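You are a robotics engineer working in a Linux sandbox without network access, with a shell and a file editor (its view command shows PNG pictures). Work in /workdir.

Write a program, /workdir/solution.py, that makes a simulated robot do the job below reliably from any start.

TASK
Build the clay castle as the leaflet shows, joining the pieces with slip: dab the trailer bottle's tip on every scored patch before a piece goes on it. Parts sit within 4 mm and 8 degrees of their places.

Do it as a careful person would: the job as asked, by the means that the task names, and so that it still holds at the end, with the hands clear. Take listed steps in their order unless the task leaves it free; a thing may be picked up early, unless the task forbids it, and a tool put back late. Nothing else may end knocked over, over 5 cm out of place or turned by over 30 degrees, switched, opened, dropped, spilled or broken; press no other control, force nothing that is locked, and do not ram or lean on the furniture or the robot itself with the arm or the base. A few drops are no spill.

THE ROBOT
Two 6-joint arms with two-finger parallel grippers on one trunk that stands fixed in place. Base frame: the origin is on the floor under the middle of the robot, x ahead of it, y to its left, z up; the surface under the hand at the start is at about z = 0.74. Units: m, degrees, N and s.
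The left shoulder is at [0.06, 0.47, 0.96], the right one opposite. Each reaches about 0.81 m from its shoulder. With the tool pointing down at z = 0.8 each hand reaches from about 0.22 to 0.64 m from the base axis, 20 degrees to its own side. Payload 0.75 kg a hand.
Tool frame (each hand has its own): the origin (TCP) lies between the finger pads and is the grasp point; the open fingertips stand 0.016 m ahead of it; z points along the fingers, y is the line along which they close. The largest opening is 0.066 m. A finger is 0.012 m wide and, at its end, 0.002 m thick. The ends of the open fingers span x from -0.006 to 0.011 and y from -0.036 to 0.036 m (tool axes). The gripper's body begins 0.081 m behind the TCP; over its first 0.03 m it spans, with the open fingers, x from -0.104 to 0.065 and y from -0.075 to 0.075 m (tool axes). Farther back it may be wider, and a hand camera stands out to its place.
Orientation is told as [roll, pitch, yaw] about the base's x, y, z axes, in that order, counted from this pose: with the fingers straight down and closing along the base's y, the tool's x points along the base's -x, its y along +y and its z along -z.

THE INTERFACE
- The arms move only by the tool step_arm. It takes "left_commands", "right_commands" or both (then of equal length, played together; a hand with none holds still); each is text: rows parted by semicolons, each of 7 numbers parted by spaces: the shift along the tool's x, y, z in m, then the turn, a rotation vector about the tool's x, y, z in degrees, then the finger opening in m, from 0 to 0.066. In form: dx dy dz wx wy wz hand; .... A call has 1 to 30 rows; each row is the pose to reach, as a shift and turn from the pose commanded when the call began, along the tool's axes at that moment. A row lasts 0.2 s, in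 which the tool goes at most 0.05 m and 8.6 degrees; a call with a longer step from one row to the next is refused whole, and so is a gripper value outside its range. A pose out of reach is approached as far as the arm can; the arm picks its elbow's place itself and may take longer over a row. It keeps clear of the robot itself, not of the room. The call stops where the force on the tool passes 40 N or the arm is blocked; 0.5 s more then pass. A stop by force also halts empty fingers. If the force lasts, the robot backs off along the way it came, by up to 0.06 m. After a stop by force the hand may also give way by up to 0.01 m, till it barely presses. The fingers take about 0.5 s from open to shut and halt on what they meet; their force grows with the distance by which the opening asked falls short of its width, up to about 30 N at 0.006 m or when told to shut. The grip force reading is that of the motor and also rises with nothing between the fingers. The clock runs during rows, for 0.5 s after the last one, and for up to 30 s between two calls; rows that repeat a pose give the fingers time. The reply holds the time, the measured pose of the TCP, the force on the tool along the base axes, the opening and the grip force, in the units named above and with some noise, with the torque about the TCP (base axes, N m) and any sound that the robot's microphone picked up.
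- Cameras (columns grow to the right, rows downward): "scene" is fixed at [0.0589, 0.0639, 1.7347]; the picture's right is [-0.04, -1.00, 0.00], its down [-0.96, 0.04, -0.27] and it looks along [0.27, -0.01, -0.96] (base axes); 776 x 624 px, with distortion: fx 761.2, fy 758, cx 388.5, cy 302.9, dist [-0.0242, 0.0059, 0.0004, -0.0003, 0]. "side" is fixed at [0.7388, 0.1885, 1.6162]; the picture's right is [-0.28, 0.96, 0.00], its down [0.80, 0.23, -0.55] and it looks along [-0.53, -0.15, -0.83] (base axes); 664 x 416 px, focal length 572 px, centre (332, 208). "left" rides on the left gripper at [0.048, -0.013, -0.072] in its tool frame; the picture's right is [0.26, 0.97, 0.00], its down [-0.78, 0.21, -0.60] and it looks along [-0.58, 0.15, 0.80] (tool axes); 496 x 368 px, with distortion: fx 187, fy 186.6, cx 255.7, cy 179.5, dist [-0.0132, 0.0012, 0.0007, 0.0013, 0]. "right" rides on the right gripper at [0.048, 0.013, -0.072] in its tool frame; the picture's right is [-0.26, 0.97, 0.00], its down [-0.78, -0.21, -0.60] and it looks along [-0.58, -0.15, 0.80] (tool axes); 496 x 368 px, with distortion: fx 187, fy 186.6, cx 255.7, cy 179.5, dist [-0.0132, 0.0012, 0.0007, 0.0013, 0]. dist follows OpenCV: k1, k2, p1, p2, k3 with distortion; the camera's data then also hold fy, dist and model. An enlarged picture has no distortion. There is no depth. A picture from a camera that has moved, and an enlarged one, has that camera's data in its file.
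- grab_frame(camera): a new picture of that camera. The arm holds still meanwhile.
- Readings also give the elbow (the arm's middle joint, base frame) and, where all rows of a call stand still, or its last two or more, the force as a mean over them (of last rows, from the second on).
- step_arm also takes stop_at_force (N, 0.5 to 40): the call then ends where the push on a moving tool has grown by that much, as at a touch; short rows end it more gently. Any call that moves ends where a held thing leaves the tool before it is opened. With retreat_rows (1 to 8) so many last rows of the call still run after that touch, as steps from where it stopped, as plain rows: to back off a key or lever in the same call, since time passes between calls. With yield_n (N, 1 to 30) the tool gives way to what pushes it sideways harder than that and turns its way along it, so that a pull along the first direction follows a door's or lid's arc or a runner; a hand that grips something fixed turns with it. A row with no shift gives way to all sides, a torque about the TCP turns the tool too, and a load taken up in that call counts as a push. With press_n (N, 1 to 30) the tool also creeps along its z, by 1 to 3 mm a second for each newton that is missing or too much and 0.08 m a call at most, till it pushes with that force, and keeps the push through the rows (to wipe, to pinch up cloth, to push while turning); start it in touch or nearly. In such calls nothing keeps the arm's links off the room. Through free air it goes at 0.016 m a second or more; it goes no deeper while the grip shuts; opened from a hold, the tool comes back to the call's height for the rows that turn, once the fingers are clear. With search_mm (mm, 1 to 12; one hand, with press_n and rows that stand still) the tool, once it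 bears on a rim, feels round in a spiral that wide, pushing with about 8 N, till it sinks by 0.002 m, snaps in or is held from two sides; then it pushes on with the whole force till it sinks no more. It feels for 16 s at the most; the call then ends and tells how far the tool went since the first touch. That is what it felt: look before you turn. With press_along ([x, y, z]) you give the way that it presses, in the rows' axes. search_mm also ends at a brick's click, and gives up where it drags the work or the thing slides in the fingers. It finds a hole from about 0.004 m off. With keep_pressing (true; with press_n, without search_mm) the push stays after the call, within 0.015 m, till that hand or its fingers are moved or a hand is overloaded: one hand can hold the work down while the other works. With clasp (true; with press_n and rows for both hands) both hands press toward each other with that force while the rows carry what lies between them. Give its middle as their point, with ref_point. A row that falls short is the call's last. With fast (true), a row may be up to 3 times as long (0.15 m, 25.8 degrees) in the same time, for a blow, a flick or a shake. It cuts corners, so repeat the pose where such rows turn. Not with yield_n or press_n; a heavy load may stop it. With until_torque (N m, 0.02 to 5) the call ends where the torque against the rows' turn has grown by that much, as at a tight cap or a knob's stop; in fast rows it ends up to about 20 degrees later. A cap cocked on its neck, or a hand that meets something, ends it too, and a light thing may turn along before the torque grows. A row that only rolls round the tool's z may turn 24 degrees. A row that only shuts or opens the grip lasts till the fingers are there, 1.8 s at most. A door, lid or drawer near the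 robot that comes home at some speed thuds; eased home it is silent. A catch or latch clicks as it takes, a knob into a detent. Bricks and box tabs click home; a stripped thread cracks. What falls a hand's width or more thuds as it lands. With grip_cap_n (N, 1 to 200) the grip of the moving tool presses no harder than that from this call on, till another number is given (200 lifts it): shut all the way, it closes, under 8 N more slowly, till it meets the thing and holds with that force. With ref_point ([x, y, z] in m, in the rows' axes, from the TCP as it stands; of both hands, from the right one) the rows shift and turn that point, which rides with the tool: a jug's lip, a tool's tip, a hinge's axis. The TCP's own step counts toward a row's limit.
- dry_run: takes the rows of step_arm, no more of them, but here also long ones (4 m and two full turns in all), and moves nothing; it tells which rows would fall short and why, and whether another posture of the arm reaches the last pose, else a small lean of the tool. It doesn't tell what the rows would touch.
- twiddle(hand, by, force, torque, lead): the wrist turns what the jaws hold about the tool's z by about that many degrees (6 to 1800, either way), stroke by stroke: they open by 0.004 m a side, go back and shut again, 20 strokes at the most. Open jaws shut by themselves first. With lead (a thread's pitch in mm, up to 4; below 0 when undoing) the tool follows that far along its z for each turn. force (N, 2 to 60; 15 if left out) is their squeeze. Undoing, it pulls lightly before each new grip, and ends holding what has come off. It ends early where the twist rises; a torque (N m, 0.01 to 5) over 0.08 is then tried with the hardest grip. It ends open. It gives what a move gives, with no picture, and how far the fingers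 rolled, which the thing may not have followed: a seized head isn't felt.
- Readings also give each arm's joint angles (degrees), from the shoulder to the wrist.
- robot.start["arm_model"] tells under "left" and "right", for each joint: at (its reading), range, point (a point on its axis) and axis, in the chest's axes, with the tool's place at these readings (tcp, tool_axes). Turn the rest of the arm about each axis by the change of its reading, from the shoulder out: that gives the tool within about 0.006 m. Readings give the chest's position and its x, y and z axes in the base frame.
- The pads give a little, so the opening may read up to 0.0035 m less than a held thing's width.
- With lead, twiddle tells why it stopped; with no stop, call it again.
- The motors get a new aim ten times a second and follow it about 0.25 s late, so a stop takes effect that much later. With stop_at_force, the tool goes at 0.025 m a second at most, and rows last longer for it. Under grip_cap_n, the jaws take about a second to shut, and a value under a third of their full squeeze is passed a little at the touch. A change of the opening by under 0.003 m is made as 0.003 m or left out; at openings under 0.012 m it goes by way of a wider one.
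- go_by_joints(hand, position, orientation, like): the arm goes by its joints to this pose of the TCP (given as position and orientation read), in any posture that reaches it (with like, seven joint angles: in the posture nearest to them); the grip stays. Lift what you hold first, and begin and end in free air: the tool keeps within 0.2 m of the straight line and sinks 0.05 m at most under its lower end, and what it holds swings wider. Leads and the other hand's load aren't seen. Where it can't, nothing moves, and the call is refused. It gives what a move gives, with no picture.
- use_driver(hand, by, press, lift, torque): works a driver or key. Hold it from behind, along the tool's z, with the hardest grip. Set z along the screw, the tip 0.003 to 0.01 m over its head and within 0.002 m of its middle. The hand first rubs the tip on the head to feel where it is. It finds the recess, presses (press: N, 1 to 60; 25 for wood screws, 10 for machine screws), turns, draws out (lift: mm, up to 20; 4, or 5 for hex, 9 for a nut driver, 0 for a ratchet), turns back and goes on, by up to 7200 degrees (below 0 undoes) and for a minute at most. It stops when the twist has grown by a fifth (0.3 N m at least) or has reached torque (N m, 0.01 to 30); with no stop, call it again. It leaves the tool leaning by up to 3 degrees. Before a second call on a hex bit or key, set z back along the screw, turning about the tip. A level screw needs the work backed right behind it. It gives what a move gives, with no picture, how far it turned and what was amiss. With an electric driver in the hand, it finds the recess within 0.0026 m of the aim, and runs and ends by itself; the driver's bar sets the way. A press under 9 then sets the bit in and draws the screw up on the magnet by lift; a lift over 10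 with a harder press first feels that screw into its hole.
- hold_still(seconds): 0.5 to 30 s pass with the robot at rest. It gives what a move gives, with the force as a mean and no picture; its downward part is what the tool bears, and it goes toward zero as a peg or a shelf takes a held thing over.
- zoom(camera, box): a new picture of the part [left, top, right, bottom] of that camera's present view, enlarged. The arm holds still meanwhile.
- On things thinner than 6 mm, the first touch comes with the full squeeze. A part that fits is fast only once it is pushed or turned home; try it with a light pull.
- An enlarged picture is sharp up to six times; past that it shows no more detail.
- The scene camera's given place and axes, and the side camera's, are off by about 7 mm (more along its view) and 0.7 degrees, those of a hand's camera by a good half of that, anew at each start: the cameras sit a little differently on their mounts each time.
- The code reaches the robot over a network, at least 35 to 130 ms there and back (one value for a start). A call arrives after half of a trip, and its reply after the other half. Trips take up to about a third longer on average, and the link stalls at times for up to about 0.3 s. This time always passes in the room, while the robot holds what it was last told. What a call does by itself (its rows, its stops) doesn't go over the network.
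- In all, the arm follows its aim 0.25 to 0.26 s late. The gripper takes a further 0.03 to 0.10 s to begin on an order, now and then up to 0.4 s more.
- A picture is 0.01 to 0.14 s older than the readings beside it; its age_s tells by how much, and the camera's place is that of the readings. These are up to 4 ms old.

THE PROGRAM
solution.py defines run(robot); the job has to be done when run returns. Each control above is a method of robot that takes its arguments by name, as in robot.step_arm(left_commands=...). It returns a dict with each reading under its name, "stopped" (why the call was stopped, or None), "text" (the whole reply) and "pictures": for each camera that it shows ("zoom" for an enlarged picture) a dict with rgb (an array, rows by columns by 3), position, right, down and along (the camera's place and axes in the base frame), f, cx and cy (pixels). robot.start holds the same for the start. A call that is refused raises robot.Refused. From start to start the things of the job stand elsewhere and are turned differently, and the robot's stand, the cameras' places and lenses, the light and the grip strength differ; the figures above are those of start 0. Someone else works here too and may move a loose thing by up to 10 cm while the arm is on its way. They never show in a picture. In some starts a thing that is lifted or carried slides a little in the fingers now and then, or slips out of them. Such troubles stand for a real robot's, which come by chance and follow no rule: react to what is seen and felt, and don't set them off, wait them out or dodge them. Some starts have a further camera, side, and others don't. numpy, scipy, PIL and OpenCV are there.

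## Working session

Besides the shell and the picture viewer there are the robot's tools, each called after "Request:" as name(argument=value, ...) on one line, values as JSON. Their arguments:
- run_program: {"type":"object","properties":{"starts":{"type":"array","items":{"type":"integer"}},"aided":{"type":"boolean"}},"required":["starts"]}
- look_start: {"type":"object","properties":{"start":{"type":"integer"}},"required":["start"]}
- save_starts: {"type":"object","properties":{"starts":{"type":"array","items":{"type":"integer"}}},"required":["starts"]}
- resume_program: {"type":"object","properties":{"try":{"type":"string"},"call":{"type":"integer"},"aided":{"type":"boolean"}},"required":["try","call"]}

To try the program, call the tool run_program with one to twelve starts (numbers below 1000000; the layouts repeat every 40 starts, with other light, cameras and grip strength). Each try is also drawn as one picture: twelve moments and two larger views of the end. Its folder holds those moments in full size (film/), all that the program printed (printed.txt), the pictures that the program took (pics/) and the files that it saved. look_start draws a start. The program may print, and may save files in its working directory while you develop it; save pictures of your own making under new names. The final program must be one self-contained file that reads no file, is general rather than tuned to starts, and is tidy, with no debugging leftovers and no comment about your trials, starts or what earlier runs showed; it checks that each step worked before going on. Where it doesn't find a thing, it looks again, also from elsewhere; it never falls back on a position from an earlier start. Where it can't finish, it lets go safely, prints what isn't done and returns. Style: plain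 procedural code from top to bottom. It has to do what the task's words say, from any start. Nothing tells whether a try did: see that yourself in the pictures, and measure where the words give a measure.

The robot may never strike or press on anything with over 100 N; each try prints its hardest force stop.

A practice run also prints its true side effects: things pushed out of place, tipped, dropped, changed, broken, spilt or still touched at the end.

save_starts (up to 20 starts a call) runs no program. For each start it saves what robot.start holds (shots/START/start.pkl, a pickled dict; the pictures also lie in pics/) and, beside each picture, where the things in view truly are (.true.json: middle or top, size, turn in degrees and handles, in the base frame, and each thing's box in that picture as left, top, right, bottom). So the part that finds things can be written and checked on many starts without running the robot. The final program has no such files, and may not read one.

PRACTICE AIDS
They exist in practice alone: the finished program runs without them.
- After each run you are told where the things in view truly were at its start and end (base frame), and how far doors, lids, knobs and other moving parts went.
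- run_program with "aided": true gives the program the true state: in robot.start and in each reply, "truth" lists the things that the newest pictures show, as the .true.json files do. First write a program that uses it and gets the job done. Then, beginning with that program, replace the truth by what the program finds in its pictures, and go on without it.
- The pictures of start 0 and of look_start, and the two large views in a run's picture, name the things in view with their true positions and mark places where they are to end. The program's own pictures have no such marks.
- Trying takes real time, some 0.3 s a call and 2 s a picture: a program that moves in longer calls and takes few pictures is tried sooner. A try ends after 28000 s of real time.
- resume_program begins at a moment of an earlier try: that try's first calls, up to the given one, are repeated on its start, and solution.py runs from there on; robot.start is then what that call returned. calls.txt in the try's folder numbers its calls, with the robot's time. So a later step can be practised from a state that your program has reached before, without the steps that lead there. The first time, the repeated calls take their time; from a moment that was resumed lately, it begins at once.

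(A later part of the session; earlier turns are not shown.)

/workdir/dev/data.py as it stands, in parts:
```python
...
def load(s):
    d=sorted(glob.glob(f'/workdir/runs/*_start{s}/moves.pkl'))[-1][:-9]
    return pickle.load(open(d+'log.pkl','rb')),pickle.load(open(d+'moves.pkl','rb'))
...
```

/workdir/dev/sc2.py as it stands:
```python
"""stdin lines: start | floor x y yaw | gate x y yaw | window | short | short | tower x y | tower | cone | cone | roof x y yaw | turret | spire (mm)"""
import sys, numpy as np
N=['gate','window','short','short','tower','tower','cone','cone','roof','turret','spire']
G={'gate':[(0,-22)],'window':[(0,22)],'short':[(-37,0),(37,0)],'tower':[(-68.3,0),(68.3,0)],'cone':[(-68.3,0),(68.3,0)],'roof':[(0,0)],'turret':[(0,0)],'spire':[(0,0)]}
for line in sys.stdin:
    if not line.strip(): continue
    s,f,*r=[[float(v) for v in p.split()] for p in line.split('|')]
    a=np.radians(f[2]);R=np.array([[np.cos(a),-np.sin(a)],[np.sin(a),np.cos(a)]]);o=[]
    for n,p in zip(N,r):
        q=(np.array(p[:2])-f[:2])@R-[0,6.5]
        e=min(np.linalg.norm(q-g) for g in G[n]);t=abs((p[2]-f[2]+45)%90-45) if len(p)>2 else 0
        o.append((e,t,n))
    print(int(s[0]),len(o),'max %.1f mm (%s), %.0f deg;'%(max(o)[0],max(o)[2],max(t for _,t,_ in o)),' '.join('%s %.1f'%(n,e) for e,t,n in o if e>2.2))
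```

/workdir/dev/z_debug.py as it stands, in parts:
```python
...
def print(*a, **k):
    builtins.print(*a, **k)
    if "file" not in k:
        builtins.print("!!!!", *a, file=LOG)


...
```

Request:
run_program(starts=[7024,7025,7026,7027,7028,7029,7030,7031,7032,7033,7034,7035])

```text
start 7024: the program ran to its end; ended at 1188 s after 610 calls; force stops 0; side effects: none; picture: runs/071_start7024/film.png
truly, at the start (base frame, m): castle floor middle [0.468, -0.02, 0.753], turned -90.0 degrees; gate wall middle [0.423, 0.17, 0.776], turned -90.0 degrees; window wall middle [0.495, 0.155, 0.776], turned -90.0 degrees; short wall middle [0.315, 0.029, 0.776], turned -13.0 degrees; round tower middle [0.575, 0.252, 0.769], turned -89.0 degrees; cone roof middle [0.315, -0.114, 0.769], turned 127.0 degrees; short wall middle [0.449, 0.267, 0.776], turned -161.0 degrees; round tower middle [0.404, 0.355, 0.758], turned 176.0 degrees; cone roof middle [0.321, -0.318, 0.769], turned -164.0 degrees; battlement roof middle [0.367, -0.207, 0.758], turned 37.0 degrees; square turret middle [0.328, 0.251, 0.762], turned -60.0 degrees; pyramid spire middle [0.335, -0.017, 0.765], turned -91.0 degrees; slip trailer bottle middle [0.445, -0.305, 0.829], turned -90.0 degrees; trailer stand middle [0.445, -0.305, 0.786], turned -90.0 degrees; clay pieces board middle [0.415, -0.02, 0.744], turned -90.0 degrees; wire scoring tool middle [0.571, 0.259, 0.746], turned -86.0 degrees
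truly, at the end (base frame, m): castle floor middle [0.467, -0.021, 0.753], turned -90.0 degrees; gate wall middle [0.451, -0.02, 0.786], turned 90.0 degrees; window wall middle [0.497, -0.021, 0.786], turned -90.0 degrees; short wall middle [0.472, 0.017, 0.786], turned 0.0 degrees; round tower middle [0.473, -0.089, 0.794], turned -78.0 degrees; cone roof middle [0.472, 0.048, 0.849], turned 115.0 degrees; short wall middle [0.474, -0.058, 0.786], turned 0.0 degrees; round tower middle [0.472, 0.049, 0.793], turned -12.0 degrees; cone roof middle [0.474, -0.088, 0.849], turned 151.0 degrees; battlement roof middle [0.473, -0.022, 0.823], turned -90.0 degrees; square turret middle [0.474, -0.02, 0.838], turned 179.0 degrees; pyramid spire middle [0.474, -0.021, 0.869], turned -91.0 degrees; slip trailer bottle middle [0.44, -0.308, 0.829], turned -90.0 degrees; black engobe brush middle [0.568, 0.7, 0.746], turned -88.0 degrees; trailer stand middle [0.44, -0.308, 0.786], turned -91.0 degrees; slip brush middle [0.568, 0.47, 0.746], turned -93.0 degrees
815 s: the right hand lost its hold
910 s: the tower is not where the left hand expected it

start 7025: the program ran to its end; ended at 971 s after 509 calls; force stops 0; side effects: none; picture: runs/071_start7025/film.png
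truly, at the start (base frame, m): castle floor middle [0.493, -0.026, 0.753], turned 100.0 degrees; gate wall middle [0.423, 0.17, 0.776], turned -90.0 degrees; window wall middle [0.495, 0.155, 0.776], turned -90.0 degrees; short wall middle [0.383, 0.04, 0.776], turned 78.0 degrees; round tower middle [0.494, 0.245, 0.783], turned -56.0 degrees; cone roof middle [0.385, -0.155, 0.769], turned -120.0 degrees; short wall middle [0.308, -0.014, 0.776], turned 132.0 degrees; round tower middle [0.333, 0.058, 0.783], turned 97.0 degrees; cone roof middle [0.312, -0.192, 0.769], turned 82.0 degrees; battlement roof middle [0.475, -0.198, 0.758], turned -90.0 degrees; square turret middle [0.323, 0.155, 0.762], turned -6.0 degrees; pyramid spire middle [0.38, 0.14, 0.765], turned 157.0 degrees; slip trailer bottle middle [0.445, -0.305, 0.829], turned -90.0 degrees; trailer stand middle [0.445, -0.305, 0.786], turned -90.0 degrees; clay pieces board middle [0.415, -0.02, 0.744], turned -90.0 degrees; wire scoring tool middle [0.573, 0.259, 0.746], turned -86.0 degrees
truly, at the end (base frame, m): castle floor middle [0.491, -0.025, 0.753], turned 100.0 degrees; gate wall middle [0.507, -0.022, 0.786], turned 101.0 degrees; window wall middle [0.462, -0.029, 0.786], turned -79.0 degrees; short wall middle [0.491, -0.062, 0.786], turned 10.0 degrees; round tower middle [0.473, 0.042, 0.793], turned 117.0 degrees; cone roof middle [0.496, -0.093, 0.85], turned 24.0 degrees; short wall middle [0.478, 0.011, 0.786], turned 10.0 degrees; round tower middle [0.496, -0.094, 0.794], turned 136.0 degrees; cone roof middle [0.472, 0.041, 0.849], turned -21.0 degrees; battlement roof middle [0.485, -0.026, 0.823], turned 100.0 degrees; square turret middle [0.485, -0.026, 0.838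], turned 101.0 degrees; pyramid spire middle [0.485, -0.027, 0.869], turned -169.0 degrees; slip trailer bottle middle [0.444, -0.306, 0.829], turned -89.0 degrees; black engobe brush middle [0.568, 0.7, 0.746], turned -88.0 degrees; slip brush middle [0.568, 0.47, 0.746], turned -93.0 degrees; trailer stand middle [0.445, -0.305, 0.786], turned -90.0 degrees
truly, parts that move: right table drawer slides from 0 (shut) to 320 (open) mm: 0 at the start, 0 to 0 on the way, 0 at the end
247 s: the right hand lost its hold

start 7026: the program ran to its end; ended at 982 s after 534 calls; force stops 0; side effects: none; picture: runs/071_start7026/film.png
truly, at the start (base frame, m): castle floor middle [0.468, -0.12, 0.753], turned -90.0 degrees; gate wall middle [0.423, 0.07, 0.776], turned -90.0 degrees; window wall middle [0.495, 0.055, 0.776], turned -90.0 degrees; short wall middle [0.411, 0.145, 0.776], turned -52.0 degrees; round tower middle [0.357, 0.106, 0.783], turned -17.0 degrees; cone roof middle [0.32, -0.244, 0.769], turned 139.0 degrees; short wall middle [0.459, 0.036, 0.776], turned -44.0 degrees; round tower middle [0.379, 0.267, 0.757], turned -177.0 degrees; cone roof middle [0.338, -0.386, 0.769], turned -15.0 degrees; battlement roof middle [0.411, -0.287, 0.758], turned -2.0 degrees; square turret middle [0.307, -0.026, 0.762], turned -122.0 degrees; pyramid spire middle [0.31, -0.122, 0.765], turned -102.0 degrees; slip trailer bottle middle [0.445, -0.405, 0.829], turned -90.0 degrees; trailer stand middle [0.445, -0.405, 0.786], turned -90.0 degrees; clay pieces board middle [0.415, -0.12, 0.744], turned -90.0 degrees; wire scoring tool middle [0.573, 0.159, 0.746], turned -86.0 degrees
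truly, at the end (base frame, m): castle floor middle [0.468, -0.12, 0.753], turned -90.0 degrees; gate wall middle [0.453, -0.119, 0.786], turned -91.0 degrees; window wall middle [0.497, -0.119, 0.786], turned -90.0 degrees; short wall middle [0.475, -0.157, 0.786], turned -1.0 degrees; round tower middle [0.475, -0.05, 0.794], turned -135.0 degrees; cone roof middle [0.474, -0.05, 0.849], turned 86.0 degrees; short wall middle [0.475, -0.083, 0.786], turned 180.0 degrees; round tower middle [0.473, -0.189, 0.794], turned 34.0 degrees; cone roof middle [0.475, -0.188, 0.849], turned 32.0 degrees; battlement roof middle [0.475, -0.121, 0.824], turned 90.0 degrees; square turret middle [0.474, -0.119, 0.838], turned -180.0 degrees; pyramid spire middle [0.473, -0.119, 0.869], turned -90.0 degrees; slip trailer bottle middle [0.445, -0.406, 0.829], turned -79.0 degrees; trailer stand middle [0.444, -0.405, 0.786], turned -90.0 degrees; black engobe brush middle [0.568, 0.6, 0.746], turned -88.0 degrees; slip brush middle [0.568, 0.37, 0.746], turned -93.0 degrees

start 7027: the program ran to its end; ended at 1041 s after 529 calls; force stops 0; side effects: none; picture: runs/071_start7027/film.png
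truly, at the start (base frame, m): castle floor middle [0.469, 0.03, 0.753], turned -90.0 degrees; gate wall middle [0.423, 0.22, 0.776], turned -90.0 degrees; window wall middle [0.495, 0.205, 0.776], turned -90.0 degrees; short wall middle [0.303, 0.163, 0.776], turned 167.0 degrees; round tower middle [0.313, 0.259, 0.783], turned 137.0 degrees; cone roof middle [0.369, -0.277, 0.769], turned -70.0 degrees; short wall middle [0.393, -0.028, 0.776], turned 110.0 degrees; round tower middle [0.568, 0.237, 0.758], turned -88.0 degrees; cone roof middle [0.365, 0.072, 0.769], turned -162.0 degrees; battlement roof middle [0.44, -0.14, 0.758], turned -19.0 degrees; square turret middle [0.364, 0.389, 0.754], turned -12.0 degrees; pyramid spire middle [0.478, 0.288, 0.765], turned 161.0 degrees; slip trailer bottle middle [0.445, -0.255, 0.829], turned -90.0 degrees; trailer stand middle [0.445, -0.255, 0.786], turned -90.0 degrees; clay pieces board middle [0.415, 0.03, 0.744], turned -90.0 degrees; wire scoring tool middle [0.551, 0.311, 0.747], turned -92.0 degrees
truly, at the end (base frame, m): castle floor middle [0.467, 0.031, 0.753], turned -90.0 degrees; gate wall middle [0.45, 0.032, 0.787], turned -90.0 degrees; window wall middle [0.496, 0.031, 0.786], turned -90.0 degrees; short wall middle [0.475, -0.007, 0.786], turned 0.0 degrees; round tower middle [0.472, -0.039, 0.794], turned 44.0 degrees; cone roof middle [0.472, -0.039, 0.849], turned -30.0 degrees; short wall middle [0.473, 0.068, 0.786], turned 179.0 degrees; round tower middle [0.474, 0.1, 0.794], turned -146.0 degrees; cone roof middle [0.473, 0.099, 0.849], turned -96.0 degrees; battlement roof middle [0.473, 0.031, 0.824], turned 90.0 degrees; square turret middle [0.473, 0.031, 0.839], turned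 178.0 degrees; pyramid spire middle [0.473, 0.032, 0.869], turned 180.0 degrees; slip brush middle [0.568, 0.52, 0.746], turned -93.0 degrees; slip trailer bottle middle [0.442, -0.259, 0.829], turned -94.0 degrees; black engobe brush middle [0.568, 0.75, 0.746], turned -88.0 degrees; trailer stand middle [0.442, -0.258, 0.786], turned -89.0 degrees

start 7028: the program ran to its end; ended at 1025 s after 531 calls; force stops 0; side effects: scoring tool was pushed out of place; picture: runs/071_start7028/film.png
truly, at the start (base frame, m): castle floor middle [0.418, -0.02, 0.753], turned -90.0 degrees; gate wall middle [0.373, 0.17, 0.776], turned -90.0 degrees; window wall middle [0.445, 0.155, 0.776], turned -90.0 degrees; short wall middle [0.268, -0.022, 0.776], turned -11.0 degrees; round tower middle [0.526, 0.287, 0.768], turned -120.0 degrees; cone roof middle [0.353, -0.166, 0.769], turned 65.0 degrees; short wall middle [0.359, 0.356, 0.744], turned -169.0 degrees; round tower middle [0.319, 0.178, 0.783], turned 107.0 degrees; cone roof middle [0.287, -0.23, 0.769], turned 86.0 degrees; battlement roof middle [0.46, -0.198, 0.758], turned 111.0 degrees; square turret middle [0.279, 0.1, 0.762], turned -56.0 degrees; pyramid spire middle [0.28, -0.071, 0.765], turned -157.0 degrees; slip trailer bottle middle [0.395, -0.305, 0.829], turned -90.0 degrees; trailer stand middle [0.395, -0.305, 0.786], turned -90.0 degrees; clay pieces board middle [0.365, -0.02, 0.744], turned -90.0 degrees; castle leaflet middle [0.622, -0.04, 0.873], turned -90.0 degrees
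truly, at the end (base frame, m): castle floor middle [0.415, -0.02, 0.753], turned -89.0 degrees; gate wall middle [0.4, -0.023, 0.786], turned 92.0 degrees; window wall middle [0.446, -0.021, 0.786], turned -89.0 degrees; short wall middle [0.42, 0.018, 0.786], turned -178.0 degrees; round tower middle [0.423, -0.088, 0.793], turned 102.0 degrees; cone roof middle [0.418, 0.047, 0.85], turned 180.0 degrees; short wall middle [0.423, -0.058, 0.786], turned 0.0 degrees; round tower middle [0.419, 0.049, 0.794], turned -27.0 degrees; cone roof middle [0.423, -0.087, 0.849], turned 85.0 degrees; battlement roof middle [0.422, -0.021, 0.824], turned -89.0 degrees; square turret middle [0.421, -0.019, 0.838], turned -89.0 degrees; pyramid spire middle [0.421, -0.018, 0.87], turned 91.0 degrees; slip trailer bottle middle [0.391, -0.307, 0.829], turned -83.0 degrees; black engobe brush middle [0.518, 0.7, 0.746], turned -88.0 degrees; slip brush middle [0.515, 0.47, 0.746], turned -86.0 degrees; trailer stand middle [0.392, -0.307, 0.786], turned -90.0 degrees

start 7029: the program ran to its end; ended at 1106 s after 562 calls; force stops 0; side effects: none; picture: runs/071_start7029/film.png
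truly, at the start (base frame, m): castle floor middle [0.472, -0.054, 0.753], turned -89.0 degrees; gate wall middle [0.423, 0.135, 0.776], turned -89.0 degrees; window wall middle [0.495, 0.121, 0.776], turned -89.0 degrees; short wall middle [0.347, 0.266, 0.776], turned -136.0 degrees; round tower middle [0.573, 0.244, 0.768], turned -104.0 degrees; cone roof middle [0.333, -0.264, 0.769], turned -71.0 degrees; short wall middle [0.339, -0.072, 0.776], turned -69.0 degrees; round tower middle [0.413, 0.269, 0.783], turned 163.0 degrees; cone roof middle [0.347, -0.358, 0.769], turned 67.0 degrees; battlement roof middle [0.453, -0.218, 0.758], turned 150.0 degrees; square turret middle [0.481, 0.219, 0.762], turned -175.0 degrees; pyramid spire middle [0.337, -0.136, 0.765], turned -84.0 degrees; slip trailer bottle middle [0.453, -0.339, 0.829], turned -89.0 degrees; trailer stand middle [0.453, -0.339, 0.786], turned -89.0 degrees; clay pieces board middle [0.418, -0.055, 0.744], turned -89.0 degrees; castle leaflet middle [0.672, -0.09, 0.873], turned -90.0 degrees
truly, at the end (base frame, m): castle floor middle [0.472, -0.054, 0.753], turned -89.0 degrees; gate wall middle [0.457, -0.053, 0.786], turned -89.0 degrees; window wall middle [0.502, -0.053, 0.786], turned -88.0 degrees; short wall middle [0.479, -0.092, 0.786], turned -179.0 degrees; round tower middle [0.477, 0.013, 0.794], turned -128.0 degrees; cone roof middle [0.477, 0.014, 0.849], turned 152.0 degrees; short wall middle [0.478, -0.017, 0.786], turned -179.0 degrees; round tower middle [0.48, -0.123, 0.794], turned -166.0 degrees; cone roof middle [0.48, -0.122, 0.849], turned 127.0 degrees; battlement roof middle [0.479, -0.053, 0.824], turned -89.0 degrees; square turret middle [0.479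, -0.053, 0.838], turned 1.0 degrees; pyramid spire middle [0.478, -0.054, 0.869], turned 1.0 degrees; slip trailer bottle middle [0.449, -0.34, 0.829], turned -91.0 degrees; trailer stand middle [0.45, -0.341, 0.786], turned -89.0 degrees; black engobe brush middle [0.568, 0.65, 0.746], turned -88.0 degrees; slip brush middle [0.568, 0.42, 0.746], turned -93.0 degrees
truly, parts that move: right table drawer slides from 0 (shut) to 320 (open) mm: 0 at the start, 0 to 0 on the way, 0 at the end

start 7030: the program ran to its end; ended at 965 s after 514 calls; force stops 0; side effects: none; picture: runs/071_start7030/film.png
truly, at the start (base frame, m): castle floor middle [0.368, -0.02, 0.753], turned -90.0 degrees; gate wall middle [0.323, 0.17, 0.776], turned -90.0 degrees; window wall middle [0.395, 0.155, 0.776], turned -90.0 degrees; short wall middle [0.44, 0.179, 0.767], turned 84.0 degrees; round tower middle [0.23, 0.266, 0.783], turned -153.0 degrees; cone roof middle [0.267, -0.227, 0.769], turned 39.0 degrees; short wall middle [0.464, 0.112, 0.77], turned -174.0 degrees; round tower middle [0.235, 0.086, 0.783], turned 139.0 degrees; cone roof middle [0.227, -0.308, 0.769], turned -110.0 degrees; battlement roof middle [0.375, -0.198, 0.758], turned -90.0 degrees; square turret middle [0.24, 0.181, 0.762], turned -161.0 degrees; pyramid spire middle [0.388, 0.251, 0.765], turned -14.0 degrees; wire scoring tool middle [0.473, 0.259, 0.746], turned -86.0 degrees; slip trailer bottle middle [0.345, -0.305, 0.829], turned -90.0 degrees; clay pieces board middle [0.315, -0.02, 0.744], turned -90.0 degrees; castle leaflet middle [0.572, -0.04, 0.873], turned -90.0 degrees
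truly, at the end (base frame, m): castle floor middle [0.368, -0.019, 0.753], turned -90.0 degrees; gate wall middle [0.351, -0.018, 0.786], turned 90.0 degrees; window wall middle [0.396, -0.018, 0.786], turned -91.0 degrees; short wall middle [0.374, -0.057, 0.786], turned 0.0 degrees; round tower middle [0.372, -0.088, 0.794], turned 119.0 degrees; cone roof middle [0.376, 0.049, 0.85], turned -111.0 degrees; short wall middle [0.375, 0.019, 0.787], turned 180.0 degrees; round tower middle [0.375, 0.048, 0.793], turned 18.0 degrees; cone roof middle [0.374, -0.088, 0.849], turned 175.0 degrees; battlement roof middle [0.374, -0.021, 0.824], turned -91.0 degrees; square turret middle [0.375, -0.019, 0.838], turned -91.0 degrees; pyramid spire middle [0.375, -0.021, 0.869], turned 0.0 degrees; black engobe brush middle [0.468, 0.7, 0.746], turned -88.0 degrees; slip trailer bottle middle [0.343, -0.309, 0.829], turned -92.0 degrees; slip brush middle [0.468, 0.47, 0.746], turned -93.0 degrees; trailer stand middle [0.344, -0.307, 0.786], turned -91.0 degrees
437 s: the roof is not where the right hand expected it

start 7031: the program ran to its end; ended at 1039 s after 570 calls; force stops 0; side effects: none; picture: runs/071_start7031/film.png
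truly, at the start (base frame, m): castle floor middle [0.468, -0.02, 0.753], turned -90.0 degrees; gate wall middle [0.423, 0.17, 0.776], turned -90.0 degrees; window wall middle [0.495, 0.155, 0.776], turned -90.0 degrees; short wall middle [0.308, 0.005, 0.776], turned 131.0 degrees; round tower middle [0.332, 0.302, 0.783], turned -28.0 degrees; cone roof middle [0.318, -0.151, 0.769], turned 0.0 degrees; short wall middle [0.365, 0.081, 0.776], turned -136.0 degrees; round tower middle [0.513, 0.278, 0.783], turned -152.0 degrees; cone roof middle [0.338, -0.282, 0.769], turned 5.0 degrees; battlement roof middle [0.475, -0.198, 0.758], turned -90.0 degrees; square turret middle [0.554, 0.212, 0.759], turned -102.0 degrees; pyramid spire middle [0.329, -0.075, 0.765], turned 56.0 degrees; slip trailer bottle middle [0.445, -0.305, 0.829], turned -90.0 degrees; trailer stand middle [0.445, -0.305, 0.786], turned -90.0 degrees; clay pieces board middle [0.415, -0.02, 0.744], turned -90.0 degrees; castle leaflet middle [0.672, -0.04, 0.873], turned -90.0 degrees
truly, at the end (base frame, m): castle floor middle [0.468, -0.021, 0.753], turned -90.0 degrees; gate wall middle [0.451, -0.02, 0.786], turned 90.0 degrees; window wall middle [0.497, -0.021, 0.786], turned -90.0 degrees; short wall middle [0.475, -0.057, 0.786], turned 179.0 degrees; round tower middle [0.473, -0.088, 0.793], turned 33.0 degrees; cone roof middle [0.473, 0.046, 0.849], turned 0.0 degrees; short wall middle [0.474, 0.017, 0.786], turned 180.0 degrees; round tower middle [0.474, 0.047, 0.793], turned 56.0 degrees; cone roof middle [0.474, -0.089, 0.849], turned -16.0 degrees; battlement roof middle [0.473, -0.021, 0.824], turned 90.0 degrees; square turret middle [0.473, -0.02, 0.838], turned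 179.0 degrees; pyramid spire middle [0.473, -0.02, 0.87], turned 0.0 degrees; slip trailer bottle middle [0.437, -0.306, 0.829], turned -86.0 degrees; black engobe brush middle [0.568, 0.7, 0.746], turned -88.0 degrees; trailer stand middle [0.438, -0.307, 0.786], turned -93.0 degrees; slip brush middle [0.568, 0.47, 0.746], turned -93.0 degrees
truly, parts that move: right table drawer slides from 0 (shut) to 320 (open) mm: 0 at the start, 0 to 0 on the way, 0 at the end
128 s: the right hand lost its hold
966 s: the right hand lost its hold

start 7032: the program ran to its end; ended at 1185 s after 611 calls; force stops 0; side effects: none; picture: runs/071_start7032/film.png
truly, at the start (base frame, m): castle floor middle [0.514, -0.026, 0.753], turned -176.0 degrees; gate wall middle [0.473, 0.12, 0.776], turned -90.0 degrees; window wall middle [0.545, 0.105, 0.776], turned -90.0 degrees; short wall middle [0.369, 0.126, 0.776], turned -161.0 degrees; round tower middle [0.521, 0.258, 0.783], turned 164.0 degrees; cone roof middle [0.377, -0.178, 0.769], turned -74.0 degrees; short wall middle [0.634, 0.193, 0.757], turned 97.0 degrees; round tower middle [0.416, 0.222, 0.783], turned -92.0 degrees; cone roof middle [0.497, -0.155, 0.769], turned 162.0 degrees; battlement roof middle [0.525, -0.248, 0.758], turned -90.0 degrees; square turret middle [0.377, 0.018, 0.762], turned -23.0 degrees; pyramid spire middle [0.421, -0.328, 0.765], turned -115.0 degrees; slip trailer bottle middle [0.495, -0.355, 0.829], turned -90.0 degrees; clay pieces board middle [0.465, -0.07, 0.744], turned -90.0 degrees; trailer stand middle [0.495, -0.355, 0.786], turned -90.0 degrees; wire scoring tool middle [0.626, 0.209, 0.746], turned -86.0 degrees
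truly, at the end (base frame, m): castle floor middle [0.511, -0.026, 0.753], turned -176.0 degrees; gate wall middle [0.51, -0.01, 0.787], turned -176.0 degrees; window wall middle [0.513, -0.055, 0.786], turned -176.0 degrees; short wall middle [0.476, -0.036, 0.786], turned 95.0 degrees; round tower middle [0.579, -0.026, 0.793], turned 157.0 degrees; cone roof middle [0.442, -0.038, 0.849], turned -115.0 degrees; short wall middle [0.549, -0.031, 0.786], turned -86.0 degrees; round tower middle [0.442, -0.037, 0.793], turned -179.0 degrees; cone roof middle [0.579, -0.027, 0.85], turned 46.0 degrees; battlement roof middle [0.513, -0.033, 0.824], turned 4.0 degrees; square turret middle [0.512, -0.03, 0.838], turned -86.0 degrees; pyramid spire middle [0.511, -0.031, 0.869], turned -87.0 degrees; slip trailer bottle middle [0.493, -0.357, 0.829], turned -93.0 degrees; trailer stand middle [0.494, -0.356, 0.786], turned -91.0 degrees; black engobe brush middle [0.618, 0.65, 0.746], turned -88.0 degrees
911 s: the tower is not where the right hand expected it

start 7033: the program ran to its end; ended at 995 s after 497 calls; force stops 0; side effects: none; picture: runs/071_start7033/film.png
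truly, at the start (base frame, m): castle floor middle [0.424, 0.008, 0.753], turned -89.0 degrees; gate wall middle [0.377, 0.197, 0.776], turned -89.0 degrees; window wall middle [0.449, 0.183, 0.776], turned -89.0 degrees; short wall middle [0.334, 0.097, 0.776], turned -173.0 degrees; round tower middle [0.28, 0.154, 0.783], turned 109.0 degrees; cone roof middle [0.301, -0.205, 0.769], turned 94.0 degrees; short wall middle [0.263, -0.016, 0.776], turned 97.0 degrees; round tower middle [0.397, 0.294, 0.783], turned -64.0 degrees; cone roof middle [0.315, -0.294, 0.769], turned 179.0 degrees; battlement roof middle [0.426, -0.195, 0.758], turned -179.0 degrees; square turret middle [0.311, 0.018, 0.762], turned -26.0 degrees; pyramid spire middle [0.328, -0.064, 0.765], turned 31.0 degrees; slip trailer bottle middle [0.404, -0.278, 0.829], turned -89.0 degrees; trailer stand middle [0.404, -0.278, 0.786], turned -89.0 degrees; clay pieces board middle [0.371, 0.007, 0.744], turned -89.0 degrees; wire scoring tool middle [0.523, 0.259, 0.746], turned -86.0 degrees
truly, at the end (base frame, m): castle floor middle [0.423, 0.007, 0.753], turned -89.0 degrees; gate wall middle [0.407, 0.008, 0.786], turned 91.0 degrees; window wall middle [0.453, 0.008, 0.786], turned 91.0 degrees; short wall middle [0.429, 0.045, 0.786], turned -180.0 degrees; round tower middle [0.429, 0.077, 0.794], turned -40.0 degrees; cone roof middle [0.429, 0.077, 0.849], turned -102.0 degrees; short wall middle [0.432, -0.028, 0.786], turned 179.0 degrees; round tower middle [0.43, -0.062, 0.794], turned -82.0 degrees; cone roof middle [0.43, -0.061, 0.849], turned -61.0 degrees; battlement roof middle [0.431, 0.006, 0.824], turned 90.0 degrees; square turret middle [0.43, 0.007, 0.838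], turned -90.0 degrees; pyramid spire middle [0.431, 0.008, 0.869], turned 1.0 degrees; black engobe brush middle [0.518, 0.7, 0.746], turned -88.0 degrees; slip brush middle [0.518, 0.47, 0.746], turned -93.0 degrees; slip trailer bottle middle [0.4, -0.279, 0.829], turned -92.0 degrees; trailer stand middle [0.402, -0.279, 0.786], turned -90.0 degrees

start 7034: the program ran to its end; ended at 1033 s after 544 calls; force stops 0; side effects: none; picture: runs/071_start7034/film.png
truly, at the start (base frame, m): castle floor middle [0.519, -0.02, 0.753], turned -90.0 degrees; gate wall middle [0.473, 0.17, 0.776], turned -90.0 degrees; window wall middle [0.545, 0.155, 0.776], turned -90.0 degrees; short wall middle [0.356, -0.107, 0.776], turned 135.0 degrees; round tower middle [0.559, 0.235, 0.783], turned 126.0 degrees; cone roof middle [0.405, -0.155, 0.769], turned -90.0 degrees; short wall middle [0.467, -0.169, 0.776], turned 119.0 degrees; round tower middle [0.534, 0.304, 0.783], turned 168.0 degrees; cone roof middle [0.365, -0.251, 0.769], turned -159.0 degrees; battlement roof middle [0.543, -0.187, 0.758], turned -40.0 degrees; square turret middle [0.363, 0.254, 0.762], turned -22.0 degrees; pyramid spire middle [0.355, 0.19, 0.765], turned -73.0 degrees; slip trailer bottle middle [0.495, -0.305, 0.829], turned -90.0 degrees; clay pieces board middle [0.465, -0.02, 0.744], turned -90.0 degrees; trailer stand middle [0.495, -0.305, 0.786], turned -90.0 degrees; wire scoring tool middle [0.623, 0.259, 0.746], turned -86.0 degrees
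truly, at the end (base frame, m): castle floor middle [0.516, -0.021, 0.753], turned -90.0 degrees; gate wall middle [0.501, -0.02, 0.786], turned -90.0 degrees; window wall middle [0.546, -0.02, 0.786], turned -90.0 degrees; short wall middle [0.522, -0.059, 0.786], turned 179.0 degrees; round tower middle [0.524, 0.047, 0.794], turned -10.0 degrees; cone roof middle [0.523, 0.048, 0.849], turned -106.0 degrees; short wall middle [0.522, 0.018, 0.786], turned -179.0 degrees; round tower middle [0.522, -0.089, 0.794], turned 177.0 degrees; cone roof middle [0.521, -0.089, 0.849], turned -25.0 degrees; battlement roof middle [0.523, -0.021, 0.823], turned 89.0 degrees; square turret middle [0.524, -0.023, 0.838], turned -180.0 degrees; pyramid spire middle [0.523, -0.023, 0.869], turned -1.0 degrees; slip trailer bottle middle [0.494, -0.306, 0.829], turned -93.0 degrees; trailer stand middle [0.493, -0.306, 0.786], turned -90.0 degrees; black engobe brush middle [0.618, 0.7, 0.746], turned -88.0 degrees; slip brush middle [0.618, 0.47, 0.746], turned -93.0 degrees

start 7035: the program ran to its end; ended at 1084 s after 576 calls; force stops 0; side effects: none; picture: runs/071_start7035/film.png
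truly, at the start (base frame, m): castle floor middle [0.39, -0.159, 0.753], turned -92.0 degrees; gate wall middle [0.323, 0.02, 0.776], turned -90.0 degrees; window wall middle [0.395, 0.005, 0.776], turned -90.0 degrees; short wall middle [0.495, 0.075, 0.751], turned -94.0 degrees; round tower middle [0.233, -0.04, 0.783], turned 134.0 degrees; cone roof middle [0.275, -0.292, 0.769], turned 68.0 degrees; short wall middle [0.212, 0.203, 0.744], turned 42.0 degrees; round tower middle [0.412, 0.117, 0.783], turned 31.0 degrees; cone roof middle [0.287, -0.364, 0.769], turned -146.0 degrees; battlement roof middle [0.375, -0.348, 0.758], turned -90.0 degrees; square turret middle [0.361, -0.009, 0.762], turned 0.0 degrees; pyramid spire middle [0.217, -0.368, 0.765], turned 75.0 degrees; wire scoring tool middle [0.472, 0.111, 0.746], turned -85.0 degrees; slip trailer bottle middle [0.345, -0.455, 0.829], turned -90.0 degrees; clay pieces board middle [0.315, -0.17, 0.744], turned -90.0 degrees; wooden spoon middle [0.512, 0.25, 0.747], turned -89.0 degrees
truly, at the end (base frame, m): castle floor middle [0.388, -0.159, 0.753], turned -92.0 degrees; gate wall middle [0.371, -0.158, 0.786], turned -92.0 degrees; window wall middle [0.417, -0.159, 0.786], turned -92.0 degrees; short wall middle [0.397, -0.122, 0.786], turned -2.0 degrees; round tower middle [0.396, -0.092, 0.794], turned -108.0 degrees; cone roof middle [0.398, -0.092, 0.849], turned 7.0 degrees; short wall middle [0.393, -0.195, 0.786], turned 177.0 degrees; round tower middle [0.393, -0.228, 0.793], turned 22.0 degrees; cone roof middle [0.392, -0.228, 0.849], turned -116.0 degrees; battlement roof middle [0.394, -0.16, 0.823], turned -93.0 degrees; square turret middle [0.397, -0.16, 0.838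], turned -2.0 degrees; pyramid spire middle [0.395, -0.161, 0.869], turned 88.0 degrees; slip trailer bottle middle [0.345, -0.455, 0.829], turned -89.0 degrees; trailer stand middle [0.345, -0.455, 0.786], turned -90.0 degrees; black engobe brush middle [0.468, 0.55, 0.746], turned -88.0 degrees; slip brush middle [0.468, 0.32, 0.746], turned -93.0 degrees
121 s: the short wall cannot be set down there as it is held
169 s: the left hand could only lay down what it held
```

```bash
cd /workdir/dev; python3 sc2.py <<'EOF'
7024|467 -21 -90|451 -20 90|497 -21 -90|472 17 0|474 -58 0|473 -89|472 49|472 48|474 -88|473 -22 -90|474 -20 179|474 -21 -91
7025|491 -25 100|507 -22 101|462 -29 -79|491 -62 10|478 11 10|473 42|496 -94|496 -93|472 41|485 -26 100|485 -26 101|485 -27 -169
7026|468 -120 -90|453 -119 -91|497 -119 -90|475 -157 -1|475 -83 180|475 -50|473 -189|474 -50|475 -188|475 -121 90|474 -119 -180|473 -119 -90
7027|467 31 -90|450 32 -90|496 31 -90|475 -7 0|473 68 179|472 -39|474 100|472 -39|473 99|473 31 90|473 31 178|473 32 180
7028|415 -20 -89|400 -23 92|446 -21 -89|420 18 -178|423 -58 0|423 -88|419 49|418 47|423 -87|422 -21 -89|421 -19 -89|421 -18 91
7029|472 -54 -89|457 -53 -89|502 -53 -88|479 -92 -179|478 -17 -179|477 13|480 -123|477 14|480 -122|479 -53 -89|479 -53 1|478 -54 1
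7030|368 -19 -90|351 -18 90|396 -18 -91|374 -57 0|375 19 180|372 -88|375 48|376 49|374 -88|374 -21 -91|375 -19 -91|375 -21 0
7031|468 -21 -90|451 -20 90|497 -21 -90|475 -57 179|474 17 180|473 -88|474 47|473 46|474 -89|473 -21 90|473 -20 179|473 -20 0
7032|511 -26 -176|510 -10 -176|513 -55 -176|476 -36 95|549 -31 -86|579 -26|442 -37|442 -38|579 -27|513 -33 4|512 -30 -86|511 -31 -87
7033|423 7 -89|407 8 91|453 8 91|429 45 -180|432 -28 179|429 77|430 -62|429 77|430 -61|431 6 90|430 7 -90|431 8 1
7034|516 -21 -90|501 -20 -90|546 -20 -90|522 -59 179|522 18 -179|524 47|522 -89|523 48|521 -89|523 -21 89|524 -23 -180|523 -23 -1
7035|388 -159 -92|371 -158 -92|417 -159 -92|397 -122 -2|393 -195 177|396 -92|393 -228|398 -92|392 -228|394 -160 -93|397 -160 -2|395 -161 88
EOF
cat tooltrace.py | head -30; ls ../runs/071_start7028/film ../runs/071_start7028/pics | head -40; ls ../runs/071_start7028/pics | wc -l
```

```text
7024 11 max 2.3 mm (tower), 1 deg; tower 2.3
7025 11 max 1.3 mm (window), 1 deg; 
7026 11 max 1.8 mm (spire), 1 deg; 
7027 11 max 2.3 mm (tower), 2 deg; tower 2.3 cone 2.3
7028 11 max 2.9 mm (window), 1 deg; gate 2.8 window 2.9 cone 2.7
7029 11 max 1.6 mm (window), 1 deg; 
7030 11 max 2.6 mm (tower), 1 deg; tower 2.6
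7031 11 max 2.0 mm (tower), 1 deg; 
7032 11 max 2.5 mm (turret), 1 deg; turret 2.5
7033 11 max 2.6 mm (short), 2 deg; short 2.6
7034 11 max 2.5 mm (turret), 1 deg; turret 2.5
7035 11 max 2.6 mm (turret), 1 deg; turret 2.6
import pickle,glob,sys
for run in sys.argv[2:]:
    last=None;out=[]
    for f in sorted(glob.glob('/workdir/runs/%s/L*.pkl'%run)):
        tr=pickle.load(open(f,'rb'))[3]
        for t in tr:
            if sys.argv[1] in t['name']:
                v=(t['centre'],t['yaw'],t['tilt'])
                if v!=last: out.append('%s %s %d/%d'%(f[-7:-4],' '.join('%.0f'%(c*1000) for c in v[0]),v[1],v[2]))
                last=v
    print(run,' | '.join(out[:14]))
../runs/071_start7028/film:
00_0s.png
01_52s.png
02_104s.png
03_136s.png
04_192s.png
05_244s.png
06_343s.png
07_427s.png
08_598s.png
09_747s.png
10_972s.png
11_1025s.png

../runs/071_start7028/pics:
000_left.json
000_left.png
000_right.json
000_right.png
000_scene.json
000_scene.png
000_side.json
000_side.png
006_scene.json
006_scene.png
007_zoom.json
007_zoom.png
008_zoom.json
008_zoom.png
009_zoom.json
009_zoom.png
010_zoom.json
010_zoom.png
011_zoom.json
011_zoom.png
012_zoom.json
012_zoom.png
016_zoom.json
016_zoom.png
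017_zoom.json
334
```

View /workdir/runs/071_start7028/film.png

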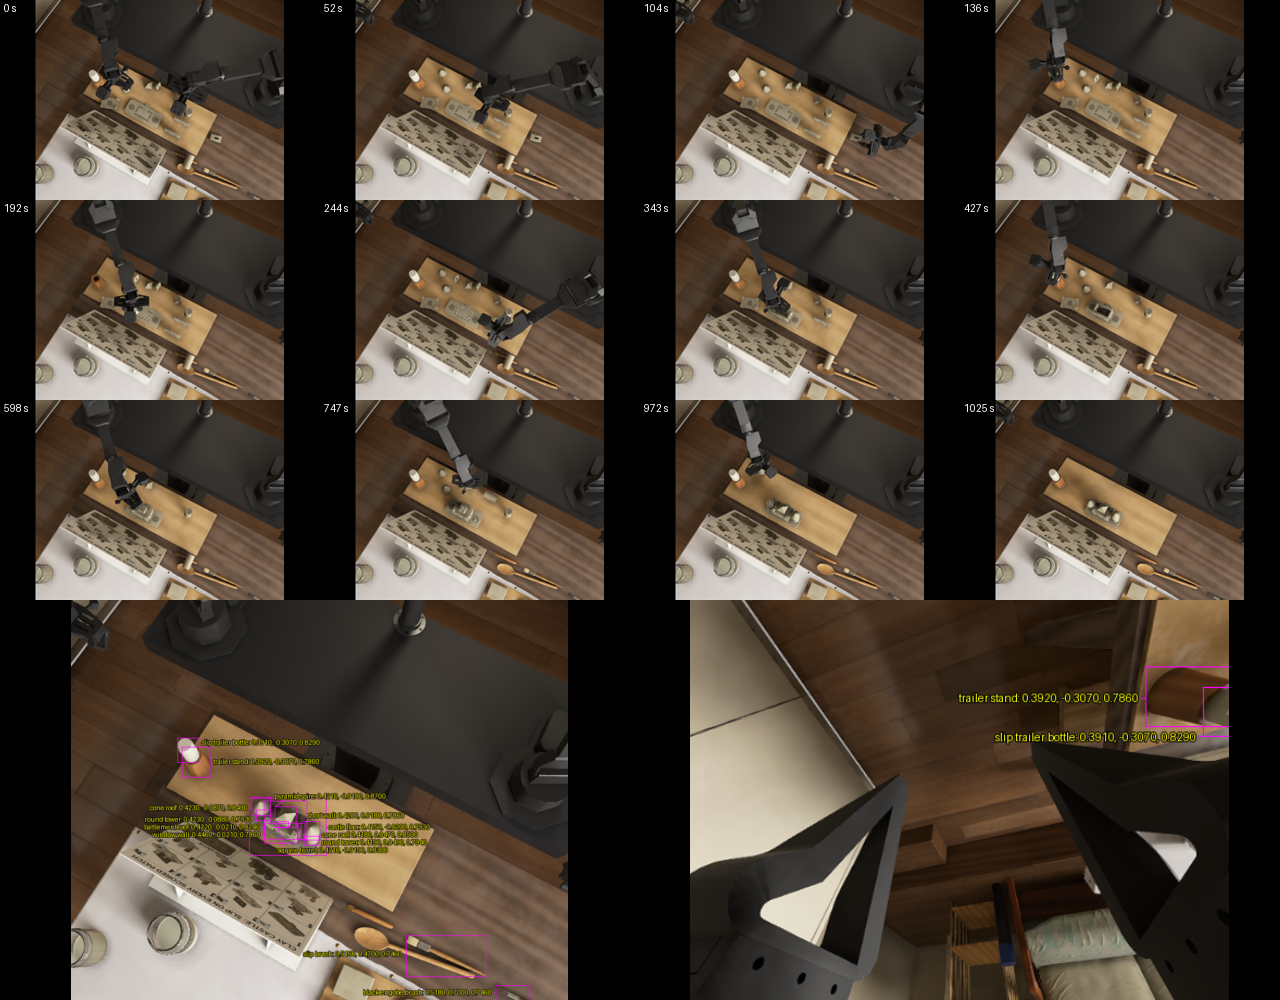

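```bash
cd /workdir/dev; ls -d ../runs/*_start* | awk -F_start '{ if ($2%40==28) print $0}' | tr '\n' ' '; echo; python3 tooltrace.py "scoring tool" 063_start6148; grep -n "tower" ../runs/063_start6148/log.txt | sed -n 1,60p | cut -c1-190 | awk -F'[][]' '$2>560' | head -40
```

```text
../runs/012_start28 ../runs/036_start68 ../runs/040_start108 ../runs/043_start108 ../runs/044_start108 ../runs/045_start2108 ../runs/054_start4068 ../runs/058_start6028 ../runs/063_start6148 ../runs/071_start7028 
063_start6148 002 518 259 746 -86/37 | 044 518 259 746 -86/36 | 125 526 259 746 -86/36
```

```bash
cd /workdir/dev; python3 tooltrace.py "scoring tool" 036_start68 043_start108 044_start108 045_start2108 054_start4068 058_start6028; python3 tooltrace.py "spoon" 063_start6148 058_start6028 054_start4068;  python3 tooltrace.py "slip brush" 063_start6148 058_start6028 054_start4068; grep -n "pick tower" ../runs/063_start6148/log.txt ../runs/058_start6028/log.txt ../runs/054_start4068/log.txt | cut -c1-170; python3 - <<'EOF'
import pickle,glob
for run in ['063_start6148']:
    tr=pickle.load(open(sorted(glob.glob('/workdir/runs/%s/L*.pkl'%run))[1],'rb'))[3]
    for f in sorted(glob.glob('/workdir/runs/%s/L*.pkl'%run))[100:130]:
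        for t in pickle.load(open(f,'rb'))[3]:
            if 'scoring' in t['name'] or (t['name']=='round tower' and t['centre'][0]>0.5): print(f[-8:-4],{k:t[k] for k in t if k in('name','centre','size','yaw','tilt','top')})
EOF
```

```text
036_start68 002 518 259 746 -86/37 | 035 518 259 746 -86/36 | 101 523 259 746 -86/11
043_start108 001 518 259 746 -86/36
044_start108 001 518 259 746 -86/36
045_start2108 
054_start4068 002 518 259 746 -86/37 | 040 518 259 746 -86/36 | 092 521 260 746 -85/3
058_start6028 002 518 259 746 -86/37 | 039 518 259 746 -86/36 | 102 519 259 746 -86/27
063_start6148 008 547 401 748 -81/5 | 149 547 400 747 -81/0
058_start6028 008 547 400 748 -81/5
054_start4068 008 547 400 748 -81/5 | 114 548 401 747 -82/0
063_start6148 009 515 470 746 -86/2
058_start6028 009 515 470 746 -86/2
054_start4068 009 515 470 746 -86/2
../runs/063_start6148/log.txt:387:[  989 c444 p141] pick tower left tilt 6 at [492.8 276.8 773.6] cost 6.9 
../runs/063_start6148/log.txt:469:[ 1169 c534 p166] pick tower left tilt 10 at [319.9 169.9 748. ] cost 0.1 
../runs/063_start6148/log.txt:492:[ 1211 c555 p172] pick tower right tilt 30 at [287.6  85.  765.9] cost 3.0 
../runs/058_start6028/log.txt:307:[  635 c338 p108] pick tower left tilt 12 at [505.2 285.4 772.6] cost 7.6 
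../runs/058_start6028/log.txt:380:[  797 c418 p129] pick tower left tilt 10 at [329.1 120.7 748. ] cost 0.2 
../runs/058_start6028/log.txt:407:[  849 c444 p137] pick tower right tilt 30 at [306.1  64.8 766. ] cost 3.2 
../runs/054_start4068/log.txt:283:[  599 c315 p99] pick tower left tilt 10 at [493.  285.2 773. ] cost 6.9 
../runs/054_start4068/log.txt:361:[  772 c401 p122] pick tower left tilt 10 at [320.2 178.2 748. ] cost 0.1 
../runs/054_start4068/log.txt:383:[  816 c422 p128] pick tower right tilt 30 at [285.3  93.  765.9] cost 3.2 
L103 {'name': 'round tower', 'centre': [0.526, 0.287, 0.768], 'size': [0.036, 0.036, 0.07], 'yaw': -120.0, 'tilt': 98}
L104 {'name': 'round tower', 'centre': [0.526, 0.287, 0.768], 'size': [0.036, 0.036, 0.07], 'yaw': -120.0, 'tilt': 98}
L105 {'name': 'round tower', 'centre': [0.526, 0.287, 0.768], 'size': [0.036, 0.036, 0.07], 'yaw': -120.0, 'tilt': 98}
L106 {'name': 'round tower', 'centre': [0.526, 0.287, 0.768], 'size': [0.036, 0.036, 0.07], 'yaw': -120.0, 'tilt': 98}
L107 {'name': 'round tower', 'centre': [0.526, 0.287, 0.768], 'size': [0.036, 0.036, 0.07], 'yaw': -120.0, 'tilt': 98}
L108 {'name': 'round tower', 'centre': [0.526, 0.287, 0.768], 'size': [0.036, 0.036, 0.07], 'yaw': -120.0, 'tilt': 98}
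L109 {'name': 'round tower', 'centre': [0.526, 0.287, 0.768], 'size': [0.036, 0.036, 0.07], 'yaw': -120.0, 'tilt': 98}
L110 {'name': 'round tower', 'centre': [0.526, 0.287, 0.768], 'size': [0.036, 0.036, 0.07], 'yaw': -120.0, 'tilt': 98}
L111 {'name': 'round tower', 'centre': [0.526, 0.287, 0.768], 'size': [0.036, 0.036, 0.07], 'yaw': -120.0, 'tilt': 98}
L112 {'name': 'round tower', 'centre': [0.526, 0.287, 0.768], 'size': [0.036, 0.036, 0.07], 'yaw': -120.0, 'tilt': 98}
L113 {'name': 'round tower', 'centre': [0.526, 0.287, 0.768], 'size': [0.036, 0.036, 0.07], 'yaw': -120.0, 'tilt': 98}
L114 {'name': 'round tower', 'centre': [0.526, 0.287, 0.768], 'size': [0.036, 0.036, 0.07], 'yaw': -120.0, 'tilt': 98}
L115 {'name': 'round tower', 'centre': [0.526, 0.287, 0.768], 'size': [0.036, 0.036, 0.07], 'yaw': -120.0, 'tilt': 98}
L116 {'name': 'round tower', 'centre': [0.526, 0.287, 0.768], 'size': [0.036, 0.036, 0.07], 'yaw': -120.0, 'tilt': 98}
L117 {'name': 'round tower', 'centre': [0.526, 0.287, 0.768], 'size': [0.036, 0.036, 0.07], 'yaw': -120.0, 'tilt': 98}
L117 {'name': 'wire scoring tool', 'centre': [0.518, 0.259, 0.746], 'size': [0.142, 0.014, 0.012], 'yaw': -86.0, 'tilt': 36}
L118 {'name': 'round tower', 'centre': [0.526, 0.287, 0.768], 'size': [0.036, 0.036, 0.07], 'yaw': -120.0, 'tilt': 98}
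L118 {'name': 'wire scoring tool', 'centre': [0.518, 0.259, 0.746], 'size': [0.142, 0.014, 0.012], 'yaw': -86.0, 'tilt': 36}
L119 {'name': 'round tower', 'centre': [0.526, 0.287, 0.768], 'size': [0.036, 0.036, 0.07], 'yaw': -120.0, 'tilt': 98}
L120 {'name': 'round tower', 'centre': [0.526, 0.287, 0.768], 'size': [0.036, 0.036, 0.07], 'yaw': -120.0, 'tilt': 98}
L121 {'name': 'round tower', 'centre': [0.526, 0.287, 0.768], 'size': [0.036, 0.036, 0.07], 'yaw': -120.0, 'tilt': 98}
L122 {'name': 'round tower', 'centre': [0.526, 0.287, 0.768], 'size': [0.036, 0.036, 0.07], 'yaw': -120.0, 'tilt': 98}
L123 {'name': 'round tower', 'centre': [0.526, 0.287, 0.768], 'size': [0.036, 0.036, 0.07], 'yaw': -120.0, 'tilt': 98}
L124 {'name': 'round tower', 'centre': [0.526, 0.287, 0.768], 'size': [0.036, 0.036, 0.07], 'yaw': -120.0, 'tilt': 98}
L124 {'name': 'wire scoring tool', 'centre': [0.518, 0.259, 0.746], 'size': [0.142, 0.014, 0.012], 'yaw': -86.0, 'tilt': 36}
L125 {'name': 'wire scoring tool', 'centre': [0.526, 0.259, 0.746], 'size': [0.142, 0.014, 0.012], 'yaw': -86.0, 'tilt': 36}
L126 {'name': 'wire scoring tool', 'centre': [0.526, 0.259, 0.746], 'size': [0.142, 0.014, 0.012], 'yaw': -86.0, 'tilt': 36}
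L127 {'name': 'wire scoring tool', 'centre': [0.526, 0.259, 0.746], 'size': [0.142, 0.014, 0.012], 'yaw': -86.0, 'tilt': 36}
L132 {'name': 'wire scoring tool', 'centre': [0.526, 0.259, 0.746], 'size': [0.142, 0.014, 0.012], 'yaw': -86.0, 'tilt': 36}
```

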